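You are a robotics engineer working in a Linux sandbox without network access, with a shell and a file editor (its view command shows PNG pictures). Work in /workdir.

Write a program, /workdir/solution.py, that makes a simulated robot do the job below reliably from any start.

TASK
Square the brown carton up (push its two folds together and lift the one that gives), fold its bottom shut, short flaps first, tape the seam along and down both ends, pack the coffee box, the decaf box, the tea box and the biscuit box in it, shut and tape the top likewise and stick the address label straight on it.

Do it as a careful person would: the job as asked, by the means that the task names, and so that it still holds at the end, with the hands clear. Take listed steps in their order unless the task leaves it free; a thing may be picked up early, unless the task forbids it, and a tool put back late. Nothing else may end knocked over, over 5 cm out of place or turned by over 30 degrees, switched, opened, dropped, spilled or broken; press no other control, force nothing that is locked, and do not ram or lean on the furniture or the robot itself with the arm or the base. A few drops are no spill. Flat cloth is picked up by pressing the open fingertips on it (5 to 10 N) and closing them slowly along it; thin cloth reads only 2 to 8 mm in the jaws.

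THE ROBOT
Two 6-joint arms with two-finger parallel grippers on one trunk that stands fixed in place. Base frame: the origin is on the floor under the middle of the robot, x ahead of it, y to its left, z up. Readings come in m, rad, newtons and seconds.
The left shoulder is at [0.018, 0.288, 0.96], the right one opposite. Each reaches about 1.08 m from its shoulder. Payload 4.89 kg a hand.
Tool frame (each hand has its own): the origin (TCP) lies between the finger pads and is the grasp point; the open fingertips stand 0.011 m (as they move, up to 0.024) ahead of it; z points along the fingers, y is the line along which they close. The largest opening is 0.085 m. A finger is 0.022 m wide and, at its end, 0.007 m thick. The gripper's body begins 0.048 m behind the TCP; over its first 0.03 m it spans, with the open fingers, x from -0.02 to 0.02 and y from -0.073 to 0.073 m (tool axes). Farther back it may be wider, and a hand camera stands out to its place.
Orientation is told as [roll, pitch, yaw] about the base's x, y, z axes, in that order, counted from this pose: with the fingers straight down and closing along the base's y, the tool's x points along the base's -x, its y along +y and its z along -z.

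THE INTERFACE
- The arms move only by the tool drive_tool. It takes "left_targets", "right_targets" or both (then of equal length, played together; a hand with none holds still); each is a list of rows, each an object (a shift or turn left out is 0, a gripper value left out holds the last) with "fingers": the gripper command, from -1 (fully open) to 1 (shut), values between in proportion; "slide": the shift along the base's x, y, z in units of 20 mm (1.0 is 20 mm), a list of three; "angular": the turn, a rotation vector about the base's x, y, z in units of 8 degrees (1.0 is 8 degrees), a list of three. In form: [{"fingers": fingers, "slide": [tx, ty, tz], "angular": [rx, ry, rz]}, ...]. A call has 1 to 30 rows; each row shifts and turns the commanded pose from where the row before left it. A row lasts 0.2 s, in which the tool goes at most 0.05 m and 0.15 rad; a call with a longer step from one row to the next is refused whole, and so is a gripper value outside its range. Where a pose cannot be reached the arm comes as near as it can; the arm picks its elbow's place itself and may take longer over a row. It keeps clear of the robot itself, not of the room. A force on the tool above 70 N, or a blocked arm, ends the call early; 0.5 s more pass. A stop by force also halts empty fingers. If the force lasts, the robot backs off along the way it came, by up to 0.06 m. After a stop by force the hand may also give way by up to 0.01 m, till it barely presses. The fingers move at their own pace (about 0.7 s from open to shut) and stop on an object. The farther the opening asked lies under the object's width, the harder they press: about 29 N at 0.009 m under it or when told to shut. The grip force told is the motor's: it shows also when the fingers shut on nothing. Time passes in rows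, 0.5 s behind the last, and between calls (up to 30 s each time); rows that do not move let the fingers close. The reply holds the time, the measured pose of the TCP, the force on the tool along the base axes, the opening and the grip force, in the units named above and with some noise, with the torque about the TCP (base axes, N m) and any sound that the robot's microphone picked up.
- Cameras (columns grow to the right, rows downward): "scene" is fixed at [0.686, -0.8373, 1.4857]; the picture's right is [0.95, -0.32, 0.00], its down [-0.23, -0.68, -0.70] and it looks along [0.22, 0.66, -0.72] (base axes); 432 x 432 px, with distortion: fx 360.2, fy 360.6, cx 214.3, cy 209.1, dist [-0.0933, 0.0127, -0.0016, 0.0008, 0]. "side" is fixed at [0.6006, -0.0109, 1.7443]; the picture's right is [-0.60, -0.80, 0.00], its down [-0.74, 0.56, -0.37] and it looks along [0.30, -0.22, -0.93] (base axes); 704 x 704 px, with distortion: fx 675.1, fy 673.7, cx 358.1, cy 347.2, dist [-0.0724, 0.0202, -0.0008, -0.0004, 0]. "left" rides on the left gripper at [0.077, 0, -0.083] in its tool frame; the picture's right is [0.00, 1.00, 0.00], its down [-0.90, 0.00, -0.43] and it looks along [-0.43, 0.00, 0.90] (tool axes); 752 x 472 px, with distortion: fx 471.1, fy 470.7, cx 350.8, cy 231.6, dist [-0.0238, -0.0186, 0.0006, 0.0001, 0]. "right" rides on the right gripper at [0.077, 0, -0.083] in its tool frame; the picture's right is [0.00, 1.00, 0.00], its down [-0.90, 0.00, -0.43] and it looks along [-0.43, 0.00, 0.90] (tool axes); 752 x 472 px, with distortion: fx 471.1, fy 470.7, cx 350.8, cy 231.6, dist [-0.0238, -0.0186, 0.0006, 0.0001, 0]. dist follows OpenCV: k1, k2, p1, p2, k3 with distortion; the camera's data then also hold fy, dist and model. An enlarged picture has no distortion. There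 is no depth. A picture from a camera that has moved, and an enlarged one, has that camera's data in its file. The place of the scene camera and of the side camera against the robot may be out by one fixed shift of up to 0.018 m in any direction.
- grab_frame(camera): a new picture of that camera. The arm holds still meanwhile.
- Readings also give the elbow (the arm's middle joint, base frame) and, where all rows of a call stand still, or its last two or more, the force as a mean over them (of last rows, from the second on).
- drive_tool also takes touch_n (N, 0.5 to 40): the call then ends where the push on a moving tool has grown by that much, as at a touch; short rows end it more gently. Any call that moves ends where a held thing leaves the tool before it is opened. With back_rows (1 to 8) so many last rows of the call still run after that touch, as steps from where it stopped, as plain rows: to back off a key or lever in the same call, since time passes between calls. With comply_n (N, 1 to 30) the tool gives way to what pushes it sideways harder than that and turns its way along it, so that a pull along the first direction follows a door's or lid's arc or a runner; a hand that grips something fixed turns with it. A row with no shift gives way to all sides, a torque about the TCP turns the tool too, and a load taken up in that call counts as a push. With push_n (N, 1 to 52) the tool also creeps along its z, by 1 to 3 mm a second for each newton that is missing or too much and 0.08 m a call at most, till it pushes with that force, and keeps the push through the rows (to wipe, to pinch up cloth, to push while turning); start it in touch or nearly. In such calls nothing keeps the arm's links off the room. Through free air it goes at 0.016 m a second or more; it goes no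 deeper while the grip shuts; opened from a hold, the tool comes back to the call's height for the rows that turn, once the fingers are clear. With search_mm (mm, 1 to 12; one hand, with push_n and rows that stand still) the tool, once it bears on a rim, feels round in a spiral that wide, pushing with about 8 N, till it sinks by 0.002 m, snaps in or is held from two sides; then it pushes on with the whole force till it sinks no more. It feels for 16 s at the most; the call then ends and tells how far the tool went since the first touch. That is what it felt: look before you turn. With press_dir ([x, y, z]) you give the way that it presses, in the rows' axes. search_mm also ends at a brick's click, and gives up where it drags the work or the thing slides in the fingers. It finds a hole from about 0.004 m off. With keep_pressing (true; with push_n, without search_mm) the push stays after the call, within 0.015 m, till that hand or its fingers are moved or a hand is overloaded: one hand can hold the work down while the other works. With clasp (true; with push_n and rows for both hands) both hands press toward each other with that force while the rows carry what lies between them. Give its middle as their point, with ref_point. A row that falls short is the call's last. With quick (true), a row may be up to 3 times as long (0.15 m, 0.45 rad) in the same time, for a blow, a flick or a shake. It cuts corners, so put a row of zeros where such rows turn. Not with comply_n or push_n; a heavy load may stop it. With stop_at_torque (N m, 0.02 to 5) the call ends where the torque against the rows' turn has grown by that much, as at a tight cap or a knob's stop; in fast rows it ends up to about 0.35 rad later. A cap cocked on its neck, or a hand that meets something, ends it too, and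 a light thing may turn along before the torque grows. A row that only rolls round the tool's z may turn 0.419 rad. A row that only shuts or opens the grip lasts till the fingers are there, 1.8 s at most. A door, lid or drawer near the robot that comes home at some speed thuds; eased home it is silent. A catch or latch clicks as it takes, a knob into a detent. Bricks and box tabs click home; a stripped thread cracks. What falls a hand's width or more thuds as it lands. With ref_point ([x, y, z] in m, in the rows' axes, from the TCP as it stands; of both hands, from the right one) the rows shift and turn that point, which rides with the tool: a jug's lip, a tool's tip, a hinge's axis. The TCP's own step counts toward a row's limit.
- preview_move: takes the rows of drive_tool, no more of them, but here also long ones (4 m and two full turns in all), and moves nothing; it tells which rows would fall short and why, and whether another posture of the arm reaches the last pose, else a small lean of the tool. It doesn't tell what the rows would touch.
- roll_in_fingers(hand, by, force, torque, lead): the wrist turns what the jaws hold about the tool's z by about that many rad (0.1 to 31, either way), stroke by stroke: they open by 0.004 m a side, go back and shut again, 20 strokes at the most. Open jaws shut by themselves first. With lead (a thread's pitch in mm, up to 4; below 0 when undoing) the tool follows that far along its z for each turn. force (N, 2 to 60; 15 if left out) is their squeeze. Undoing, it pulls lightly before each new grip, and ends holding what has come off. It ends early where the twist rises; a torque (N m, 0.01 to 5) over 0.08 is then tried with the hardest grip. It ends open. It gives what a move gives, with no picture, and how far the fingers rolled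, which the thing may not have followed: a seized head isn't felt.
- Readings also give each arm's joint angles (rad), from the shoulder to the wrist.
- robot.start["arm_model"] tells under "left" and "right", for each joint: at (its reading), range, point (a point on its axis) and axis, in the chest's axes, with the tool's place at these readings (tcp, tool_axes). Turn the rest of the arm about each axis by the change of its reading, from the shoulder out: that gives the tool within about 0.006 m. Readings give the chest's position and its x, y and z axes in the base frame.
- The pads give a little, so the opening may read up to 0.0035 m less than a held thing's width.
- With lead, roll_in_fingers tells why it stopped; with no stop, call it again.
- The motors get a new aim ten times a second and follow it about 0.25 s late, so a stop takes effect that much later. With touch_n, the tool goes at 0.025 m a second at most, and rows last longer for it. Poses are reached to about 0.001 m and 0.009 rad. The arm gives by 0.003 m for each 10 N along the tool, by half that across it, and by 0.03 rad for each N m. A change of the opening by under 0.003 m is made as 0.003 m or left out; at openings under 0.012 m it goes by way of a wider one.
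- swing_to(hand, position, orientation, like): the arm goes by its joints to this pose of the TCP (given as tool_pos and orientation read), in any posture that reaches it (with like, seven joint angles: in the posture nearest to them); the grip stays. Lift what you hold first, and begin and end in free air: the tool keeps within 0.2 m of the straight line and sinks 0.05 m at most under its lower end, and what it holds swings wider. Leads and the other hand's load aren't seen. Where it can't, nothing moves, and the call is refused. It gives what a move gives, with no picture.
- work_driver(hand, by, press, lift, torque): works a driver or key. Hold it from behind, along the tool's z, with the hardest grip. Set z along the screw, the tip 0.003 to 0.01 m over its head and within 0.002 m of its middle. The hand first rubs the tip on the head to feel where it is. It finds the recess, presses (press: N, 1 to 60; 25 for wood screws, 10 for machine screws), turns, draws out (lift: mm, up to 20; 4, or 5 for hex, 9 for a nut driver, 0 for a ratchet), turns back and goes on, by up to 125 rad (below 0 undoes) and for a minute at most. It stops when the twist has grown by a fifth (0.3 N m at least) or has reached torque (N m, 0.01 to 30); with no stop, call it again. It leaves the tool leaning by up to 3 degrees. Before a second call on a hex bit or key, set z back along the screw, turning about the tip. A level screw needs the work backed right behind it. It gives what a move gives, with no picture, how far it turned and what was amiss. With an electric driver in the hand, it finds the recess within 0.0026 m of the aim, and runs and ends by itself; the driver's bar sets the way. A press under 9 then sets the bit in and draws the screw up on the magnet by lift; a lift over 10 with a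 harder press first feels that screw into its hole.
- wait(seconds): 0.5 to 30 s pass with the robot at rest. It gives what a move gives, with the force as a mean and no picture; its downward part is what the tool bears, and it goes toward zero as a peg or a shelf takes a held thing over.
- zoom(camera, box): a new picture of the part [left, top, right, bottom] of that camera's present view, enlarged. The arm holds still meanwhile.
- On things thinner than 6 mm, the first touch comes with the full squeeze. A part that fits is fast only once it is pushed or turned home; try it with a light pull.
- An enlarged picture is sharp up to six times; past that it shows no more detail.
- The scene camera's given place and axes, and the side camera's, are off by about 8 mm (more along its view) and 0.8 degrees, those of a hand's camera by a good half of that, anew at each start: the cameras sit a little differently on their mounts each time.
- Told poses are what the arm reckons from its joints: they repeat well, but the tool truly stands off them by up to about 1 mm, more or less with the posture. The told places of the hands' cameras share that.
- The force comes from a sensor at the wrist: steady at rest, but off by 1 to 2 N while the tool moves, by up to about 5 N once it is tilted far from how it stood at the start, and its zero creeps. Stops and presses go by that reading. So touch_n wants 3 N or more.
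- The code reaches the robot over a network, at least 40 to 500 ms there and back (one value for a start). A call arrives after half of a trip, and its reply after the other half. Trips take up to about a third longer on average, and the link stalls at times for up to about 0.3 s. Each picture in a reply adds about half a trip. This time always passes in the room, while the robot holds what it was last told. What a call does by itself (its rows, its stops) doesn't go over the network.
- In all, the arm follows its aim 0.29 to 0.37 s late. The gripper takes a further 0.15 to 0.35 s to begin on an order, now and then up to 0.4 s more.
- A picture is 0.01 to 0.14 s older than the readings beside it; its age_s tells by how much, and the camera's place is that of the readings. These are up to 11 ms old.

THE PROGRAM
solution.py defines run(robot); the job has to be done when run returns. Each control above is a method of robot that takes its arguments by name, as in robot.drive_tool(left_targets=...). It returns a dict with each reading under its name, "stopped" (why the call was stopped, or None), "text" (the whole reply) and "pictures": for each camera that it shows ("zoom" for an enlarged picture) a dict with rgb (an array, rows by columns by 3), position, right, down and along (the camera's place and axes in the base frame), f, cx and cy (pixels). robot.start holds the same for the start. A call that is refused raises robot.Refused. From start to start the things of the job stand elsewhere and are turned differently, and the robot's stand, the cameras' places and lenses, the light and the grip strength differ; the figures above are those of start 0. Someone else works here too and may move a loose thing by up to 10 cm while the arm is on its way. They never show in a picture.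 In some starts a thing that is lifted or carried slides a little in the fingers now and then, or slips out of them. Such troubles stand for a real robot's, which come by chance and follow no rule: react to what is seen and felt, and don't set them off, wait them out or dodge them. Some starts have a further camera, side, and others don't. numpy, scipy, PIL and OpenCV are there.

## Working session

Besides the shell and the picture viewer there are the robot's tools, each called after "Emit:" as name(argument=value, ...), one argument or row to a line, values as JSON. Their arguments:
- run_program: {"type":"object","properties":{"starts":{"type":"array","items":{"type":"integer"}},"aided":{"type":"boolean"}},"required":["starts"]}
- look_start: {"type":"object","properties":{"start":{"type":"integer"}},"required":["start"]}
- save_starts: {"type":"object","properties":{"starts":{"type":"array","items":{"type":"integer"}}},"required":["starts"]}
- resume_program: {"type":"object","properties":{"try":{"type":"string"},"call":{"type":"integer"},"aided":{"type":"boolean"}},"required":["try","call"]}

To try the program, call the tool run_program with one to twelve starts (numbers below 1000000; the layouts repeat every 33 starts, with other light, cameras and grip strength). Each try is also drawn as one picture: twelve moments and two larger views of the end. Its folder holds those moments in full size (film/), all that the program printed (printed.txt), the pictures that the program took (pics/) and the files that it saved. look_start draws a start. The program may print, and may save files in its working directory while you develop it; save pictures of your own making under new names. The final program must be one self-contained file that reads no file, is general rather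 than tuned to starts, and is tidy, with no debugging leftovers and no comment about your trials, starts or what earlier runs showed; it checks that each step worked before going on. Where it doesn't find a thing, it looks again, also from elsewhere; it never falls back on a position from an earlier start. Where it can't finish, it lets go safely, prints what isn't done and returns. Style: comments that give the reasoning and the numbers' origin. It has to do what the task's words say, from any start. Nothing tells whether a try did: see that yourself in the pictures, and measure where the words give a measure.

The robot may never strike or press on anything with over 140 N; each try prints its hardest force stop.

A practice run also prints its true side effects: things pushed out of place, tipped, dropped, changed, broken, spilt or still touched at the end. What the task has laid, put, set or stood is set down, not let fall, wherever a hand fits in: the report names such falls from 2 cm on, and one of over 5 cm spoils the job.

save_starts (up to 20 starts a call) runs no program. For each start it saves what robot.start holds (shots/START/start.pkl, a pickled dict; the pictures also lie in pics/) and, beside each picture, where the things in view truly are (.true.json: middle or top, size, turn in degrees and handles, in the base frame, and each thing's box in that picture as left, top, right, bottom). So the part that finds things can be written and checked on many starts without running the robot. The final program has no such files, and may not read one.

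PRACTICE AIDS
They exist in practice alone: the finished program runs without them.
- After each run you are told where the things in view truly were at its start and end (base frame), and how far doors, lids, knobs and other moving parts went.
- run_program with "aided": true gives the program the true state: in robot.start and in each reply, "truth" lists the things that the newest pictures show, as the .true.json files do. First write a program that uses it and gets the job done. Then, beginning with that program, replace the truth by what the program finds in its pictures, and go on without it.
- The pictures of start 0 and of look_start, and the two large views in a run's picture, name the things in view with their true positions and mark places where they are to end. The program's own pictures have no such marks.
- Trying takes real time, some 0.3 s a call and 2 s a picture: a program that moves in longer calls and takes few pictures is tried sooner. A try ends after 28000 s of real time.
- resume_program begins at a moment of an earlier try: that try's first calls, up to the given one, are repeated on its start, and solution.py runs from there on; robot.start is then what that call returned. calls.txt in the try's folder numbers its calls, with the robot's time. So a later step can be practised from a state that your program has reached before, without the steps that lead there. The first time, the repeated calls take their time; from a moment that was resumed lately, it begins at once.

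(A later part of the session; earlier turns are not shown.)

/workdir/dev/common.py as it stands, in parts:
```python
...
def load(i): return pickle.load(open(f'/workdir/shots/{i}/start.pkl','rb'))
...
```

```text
truly, parts that move: brown carton back bottom flap turns from 90 (shut) to 0 (open) degrees: 0 at the start, -0.4 to 90.3 on the way, 90 at the end; brown carton right bottom flap turns from 90 (shut) to 0 (open) degrees: -0 at the start, -0 to 130.3 on the way, 89.7 at the end; brown carton back wall turns from 90 (shut) to 0 (open) degrees: 178 at the start, 82.6 to 178 on the way, 90.9 at the end; brown carton right wall turns from 90 (shut) to 0 (open) degrees: 2 at the start, 2 to 97.4 on the way, 89.1 at the end; brown carton front bottom flap turns from 90 (shut) to 0 (open) degrees: 0 at the start, 0 to 90.3 on the way, 90 at the end; brown carton left bottom flap turns from 90 (shut) to 0 (open) degrees: 0 at the start, 0 to 122.6 on the way, 89.7 at the end; brown carton right top flap turns from 90 (shut) to 0 (open) degrees: -0 at the start, -0 to 90 on the way, 89.8 at the end; brown carton back top flap turns from 90 (shut) to 0 (open) degrees: 0 at the start, -0.1 to 90.3 on the way, 90.1 at the end
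All steps are done.

start 214: the program ran to its end; ended at 1142 s after 412 calls; force stops 0; side effects: none; picture: runs/058_start214/film.png
truly, at the start (base frame, m): brown carton middle [0.746, -0.196, 0.742], turned -99.0 degrees; coffee box middle [0.632, 0.109, 0.761], turned -110.0 degrees; brown carton inside top [0.702, -0.188, 0.818], turned -99.0 degrees; decaf box middle [0.643, 0.306, 0.761], turned -108.0 degrees; tea box middle [0.75, 0.053, 0.76], turned 34.0 degrees; biscuit box middle [0.781, 0.265, 0.759], turned -97.0 degrees; address label middle [0.895, 0.098, 0.815], turned -117.0 degrees; brown carton back bottom flap middle [0.634, -0.329, 0.751], turned to 0.0 degrees (shut 90.0, open 0.0); brown carton front bottom flap middle [0.659, -0.181, 0.742], turned to 0.0 degrees (shut 90.0, open 0.0); brown carton left bottom flap middle [0.668, -0.147, 0.748], turned to 0.0 degrees (shut 90.0, open 0.0); brown carton back wall middle [0.722, -0.344, 0.751], turned to 178.0 degrees (shut 90.0, open 0.0); brown carton left wall middle [0.752, -0.161, 0.748], turned to 2.0 degrees (shut 90.0, open 0.0); brown carton back top flap middle [0.81, -0.358, 0.751], turned to 0.0 degrees (shut 90.0, open 0.0); brown carton front top flap middle [0.834, -0.21, 0.742], turned to 0.0 degrees (shut 90.0, open 0.0); brown carton left top flap middle [0.836, -0.175, 0.748], turned to 0.0 degrees (shut 90.0, open 0.0); label feeder middle [0.897, 0.096, 0.777], turned -117.0 degrees
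truly, at the end (base frame, m): brown carton middle [0.7, -0.163, 0.793], turned -70.0 degrees; coffee box middle [0.61, -0.146, 0.768], turned -69.0 degrees; decaf box middle [0.645, -0.239, 0.768], turned 110.0 degrees; tea box middle [0.611, -0.147, 0.809], turned 111.0 degrees; biscuit box middle [0.645, -0.239, 0.808], turned 110.0 degrees; address label middle [0.594, -0.206, 0.845], turned -160.0 degrees; brown carton right top flap middle [0.653, -0.26, 0.839], turned to 89.7 degrees (shut 90.0, open 0.0); brown carton back top flap middle [0.592, -0.205, 0.843], turned to 89.9 degrees (shut 90.0, open 0.0); brown carton back wall middle [0.556, -0.218, 0.792], turned to 91.0 degrees (shut 90.0, open 0.0); brown carton right wall middle [0.666, -0.296, 0.792], turned to 89.0 degrees (shut 90.0, open 0.0); brown carton front top flap middle [0.664, -0.176, 0.843], turned to 89.9 degrees (shut 90.0, open 0.0); brown carton left top flap middle [0.604, -0.121, 0.839], turned to 89.7 degrees (shut 90.0, open 0.0)
truly, parts that move: brown carton back bottom flap turns from 90 (shut) to 0 (open) degrees: 0 at the start, -0.4 to 90.3 on the way, 90 at the end; brown carton front bottom flap turns from 90 (shut) to 0 (open) degrees: 0 at the start, -0.1 to 90.3 on the way, 90 at the end; brown carton left bottom flap turns from 90 (shut) to 0 (open) degrees: 0 at the start, 0 to 124.6 on the way, 89.7 at the end; brown carton back wall turns from 90 (shut) to 0 (open) degrees: 178 at the start, 63.6 to 178 on the way, 91 at the end; brown carton left wall turns from 90 (shut) to 0 (open) degrees: 2 at the start, 2 to 116.4 on the way, 88.9 at the end; brown carton back top flap turns from 90 (shut) to 0 (open) degrees: 0 at the start, 0 to 90.3 on the way, 89.9 at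 the end; brown carton front top flap turns from 90 (shut) to 0 (open) degrees: 0 at the start, -0.1 to 90.3 on the way, 89.9 at the end; brown carton left top flap turns from 90 (shut) to 0 (open) degrees: 0 at the start, 0 to 90 on the way, 89.7 at the end
All steps are done.
```

```bash
cd /workdir; ls runs/058_start214 runs/058_start214/film; head -c 600 runs/058_start214/calls.txt; echo; for d in runs/058_*; do echo $d $(ls $d/pics/*.png | wc -l) $(grep -c . $d/calls.txt); done; cat dev/mont.py
```

```text
runs/058_start214:
calls.txt
film
film.png
pics
printed.txt
solution.py

runs/058_start214/film:
00_0s.png
01_54s.png
02_96s.png
03_127s.png
04_180s.png
05_264s.png
06_376s.png
07_522s.png
08_730s.png
09_861s.png
10_1013s.png
11_1142s.png
1 3.4 s drive_tool
2 3.5 s grab_frame
3 10.3 s drive_tool
4 10.5 s grab_frame
5 14.4 s drive_tool
6 14.6 s grab_frame
7 19.4 s drive_tool
8 25.9 s drive_tool
9 26.1 s grab_frame
10 30.9 s drive_tool
11 33.8 s drive_tool
12 34.0 s grab_frame
13 36.7 s drive_tool
14 36.8 s grab_frame
15 39.2 s drive_tool
16 39.4 s grab_frame
17 53.8 s drive_tool
18 58.1 s drive_tool
19 59.5 s drive_tool
20 62.9 s drive_tool
21 63.1 s grab_frame
22 67.4 s drive_tool
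23 67.6 s grab_frame
24 70.5 s drive_tool
25 73.1 s drive_tool
26 76.9 s drive_tool
27 80.5 s drive_tool
28 81.9 s drive_tool
29 88.3 s drive_tool
30
runs/058_start200 59 366
runs/058_start201 59 368
runs/058_start202 64 393
runs/058_start203 63 375
runs/058_start205 65 403
runs/058_start207 59 360
runs/058_start208 58 354
runs/058_start209 66 394
runs/058_start210 63 383
runs/058_start211 63 378
runs/058_start212 60 374
runs/058_start214 64 412
import sys,glob,cv2,numpy as np,os
# usage: mont.py run cols cell [filter...]  -> /workdir/m.png
run=sys.argv[1]
if run=='last': run=sorted(glob.glob('/workdir/runs/*'),key=os.path.getmtime)[-1]
elif not os.path.isdir(run): run=glob.glob(f'/workdir/runs/{run}*')[0]
cols=int(sys.argv[2]); cell=int(sys.argv[3]); flt=sys.argv[4:]
fs=[f for f in sorted(glob.glob(run+'/pics/*.png')) if not os.path.basename(f).startswith('000')]
if flt==['film']: fs=sorted(glob.glob(run+'/film/*.png'))
elif flt:
    def ok(f):
        b=os.path.basename(f); n=int(b.split('_')[0])
        for x in flt:
            if '-' in x:
                a,c=x.split('-')
                if int(a)<=n<=int(c): return True
            elif x.isdigit():
                if int(x)==n: return True
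            elif x in b: return True
        return False
    fs=[f for f in fs if ok(f)]
ims=[cv2.imread(f) for f in fs]
ch=int(cell*max(i.shape[0]/i.shape[1] for i in ims))
out=[]
for f,im in zip(fs,ims):
    k=min(cell/im.shape[1],ch/im.shape[0]); im=cv2.resize(im,None,fx=k,fy=k,interpolation=cv2.INTER_AREA if k<1 else cv2.INTER_CUBIC)
    c=np.zeros((ch,cell,3),np.uint8); c[:im.shape[0],:im.shape[1]]=im[:ch,:cell]
    cv2.putText(c,os.path.basename(f)[:-4],(4,16),0,0.55,(0,255,255),2); out.append(c)
while len(out)%cols: out.append(out[0]*0)
cv2.imwrite('/workdir/m.png',np.vstack([np.hstack(out[i:i+cols]) for i in range(0,len(out),cols)]))
print(run,len(fs))
```

View /workdir/runs/058_start214/film.png

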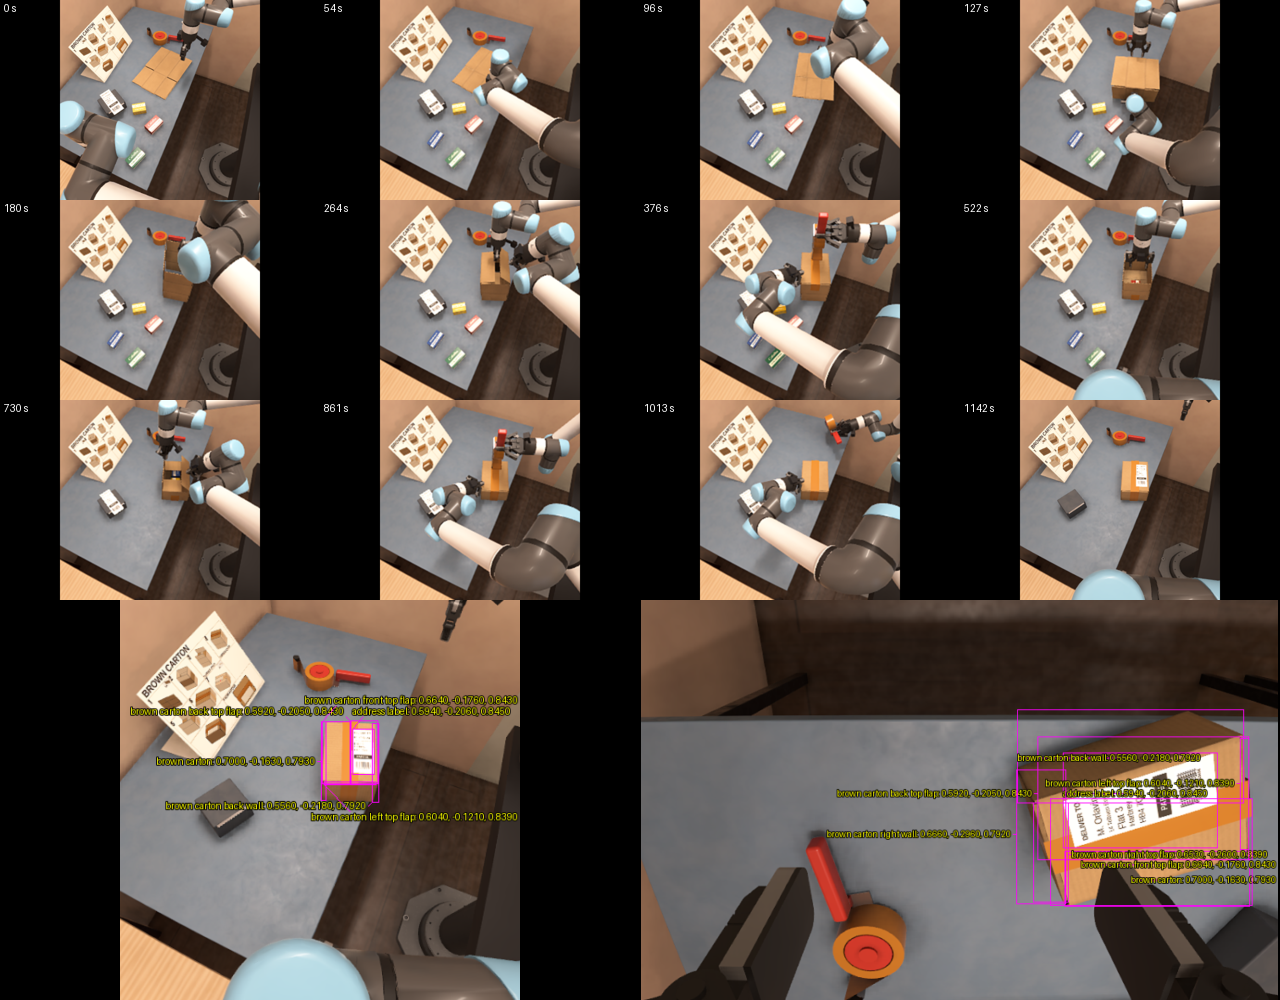

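```bash
cd /workdir && cat > dev/tapes.py <<'EOF'
"""tapes.py RUNPREFIX [cell] : end views of all strips, one row per run"""
import sys,glob,json,cv2,numpy as np,os
rows=[]; cell=int(sys.argv[2]) if len(sys.argv)>2 else 230
for d in sorted(glob.glob('/workdir/runs/'+sys.argv[1]+'*')):
    ims=[]; fs=sorted(f for f in glob.glob(d+'/pics/*.json') if 'true' not in f and ('left' in f or 'right' in f))
    for f in fs:
        j=json.load(open(f)); a=j['along']; z=j['position'][2]
        if abs(a[1])>0.7 and -0.6<a[2]<-0.45 and (abs(z-1.009)<0.01 or abs(z-1.08)<0.01):
            im=cv2.imread(f[:-5]+'.png')[150:472,190:512]; ims.append(cv2.resize(im[::-1,::-1],(cell,cell),interpolation=cv2.INTER_AREA).copy())
    fin=cv2.imread([f for f in sorted(glob.glob(d+'/pics/*.png')) if ('left' in f or 'right' in f)][-1])[:,140:612]
    ims.append(cv2.resize(fin[::-1,::-1],(cell,cell),interpolation=cv2.INTER_AREA).copy())
    for k,im in enumerate(ims): cv2.putText(im,d.split('start')[1]+f'.{k}',(3,14),0,0.5,(255,255,0),2)
    rows+=ims
cols=int(sys.argv[3]) if len(sys.argv)>3 else 10
rows+=[rows[0]*0]*(-len(rows)%cols)
cv2.imwrite('/workdir/m.png',np.vstack([np.hstack(rows[i:i+cols]) for i in range(0,len(rows),cols)]))
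EOF
python3 dev/tapes.py 058_start214 330 4
```

```text
(no output)
```

View /workdir/m.png

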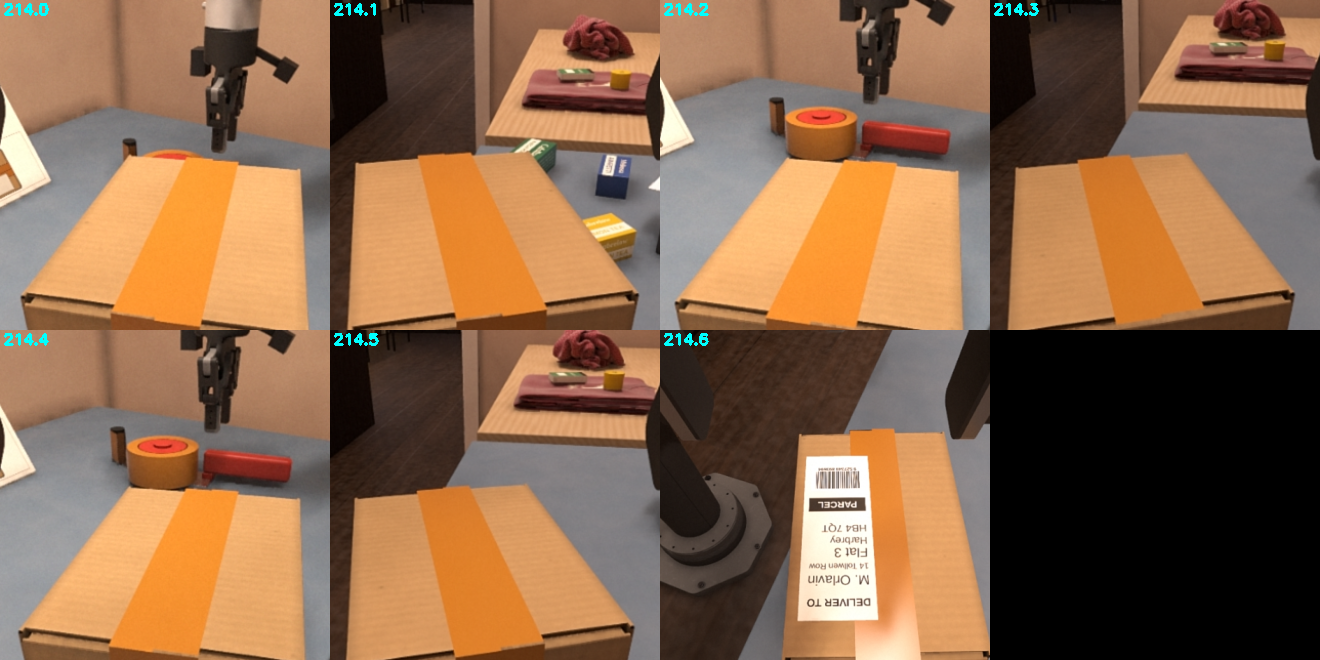

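```bash
cd /workdir && sed -i 's/\[150:472,190:512\]/[20:350,190:520]/' dev/tapes.py && python3 dev/tapes.py 058 165 10
```

```text
(no output)
```

View /workdir/m.png

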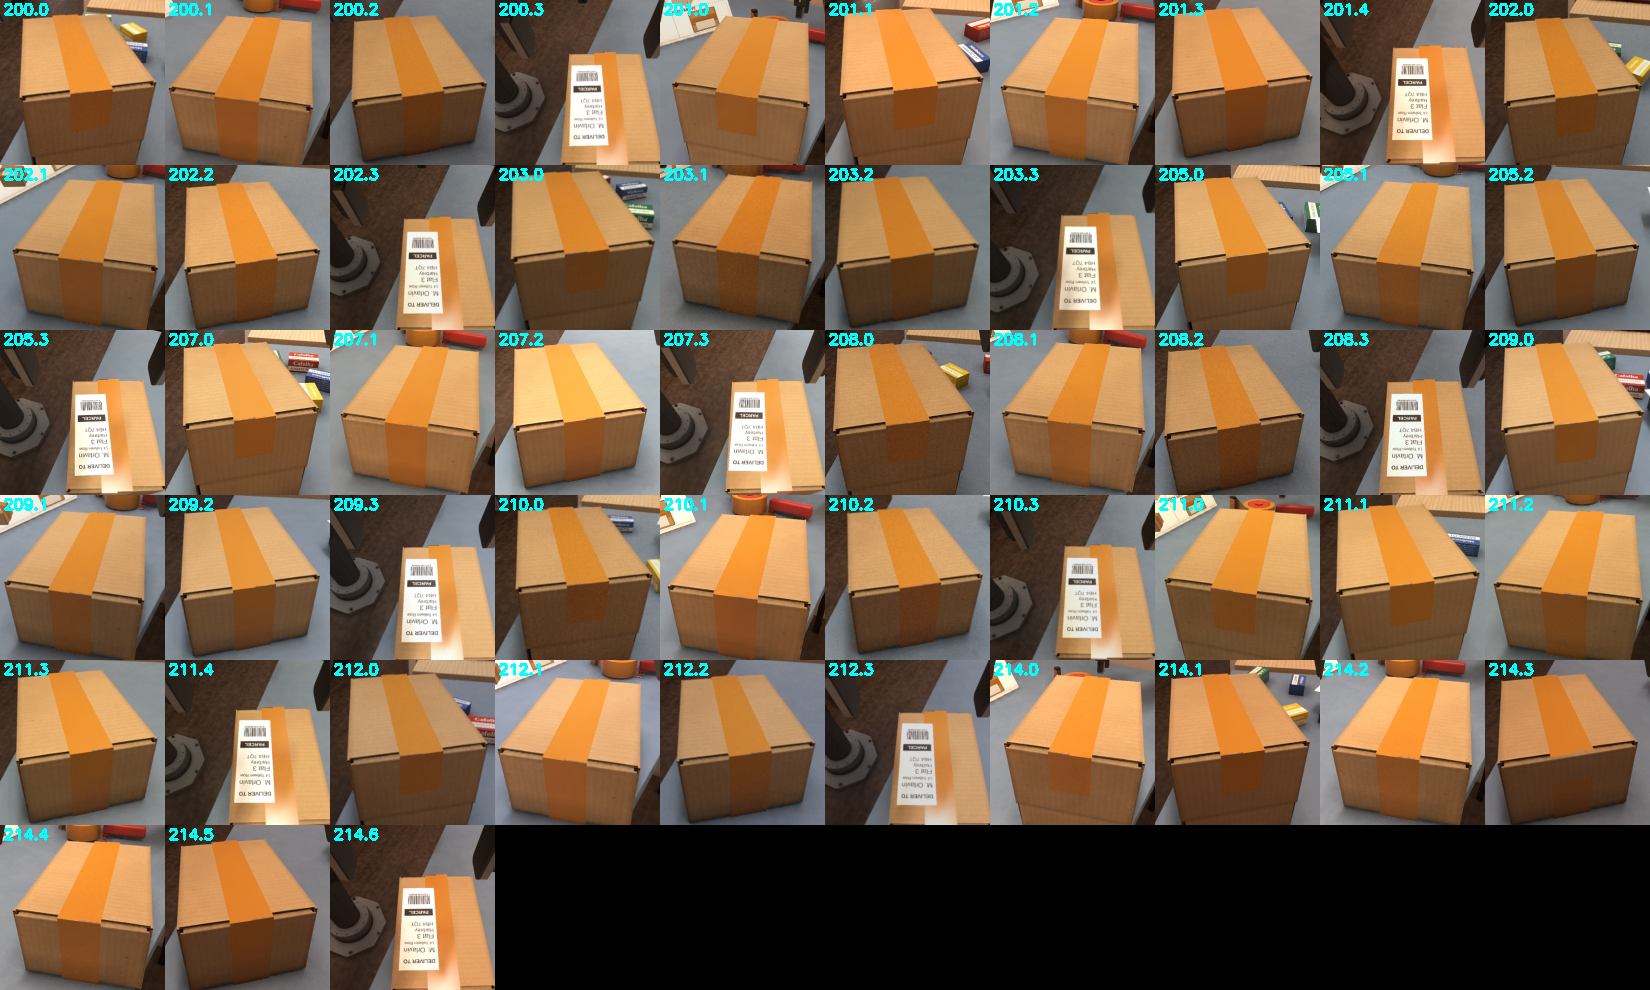

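```bash
cd /workdir && sed -i 's/abs(a\[1\])>0.7 and -0.6<a\[2\]<-0.45/abs(a[1])>0.6 and -0.7<a[2]<-0.35/' dev/tapes.py && python3 dev/tapes.py 058 165 10 && cp m.png /tmp/tapes058.png; python3 dev/build.py dev
```

```text
(no output)
```

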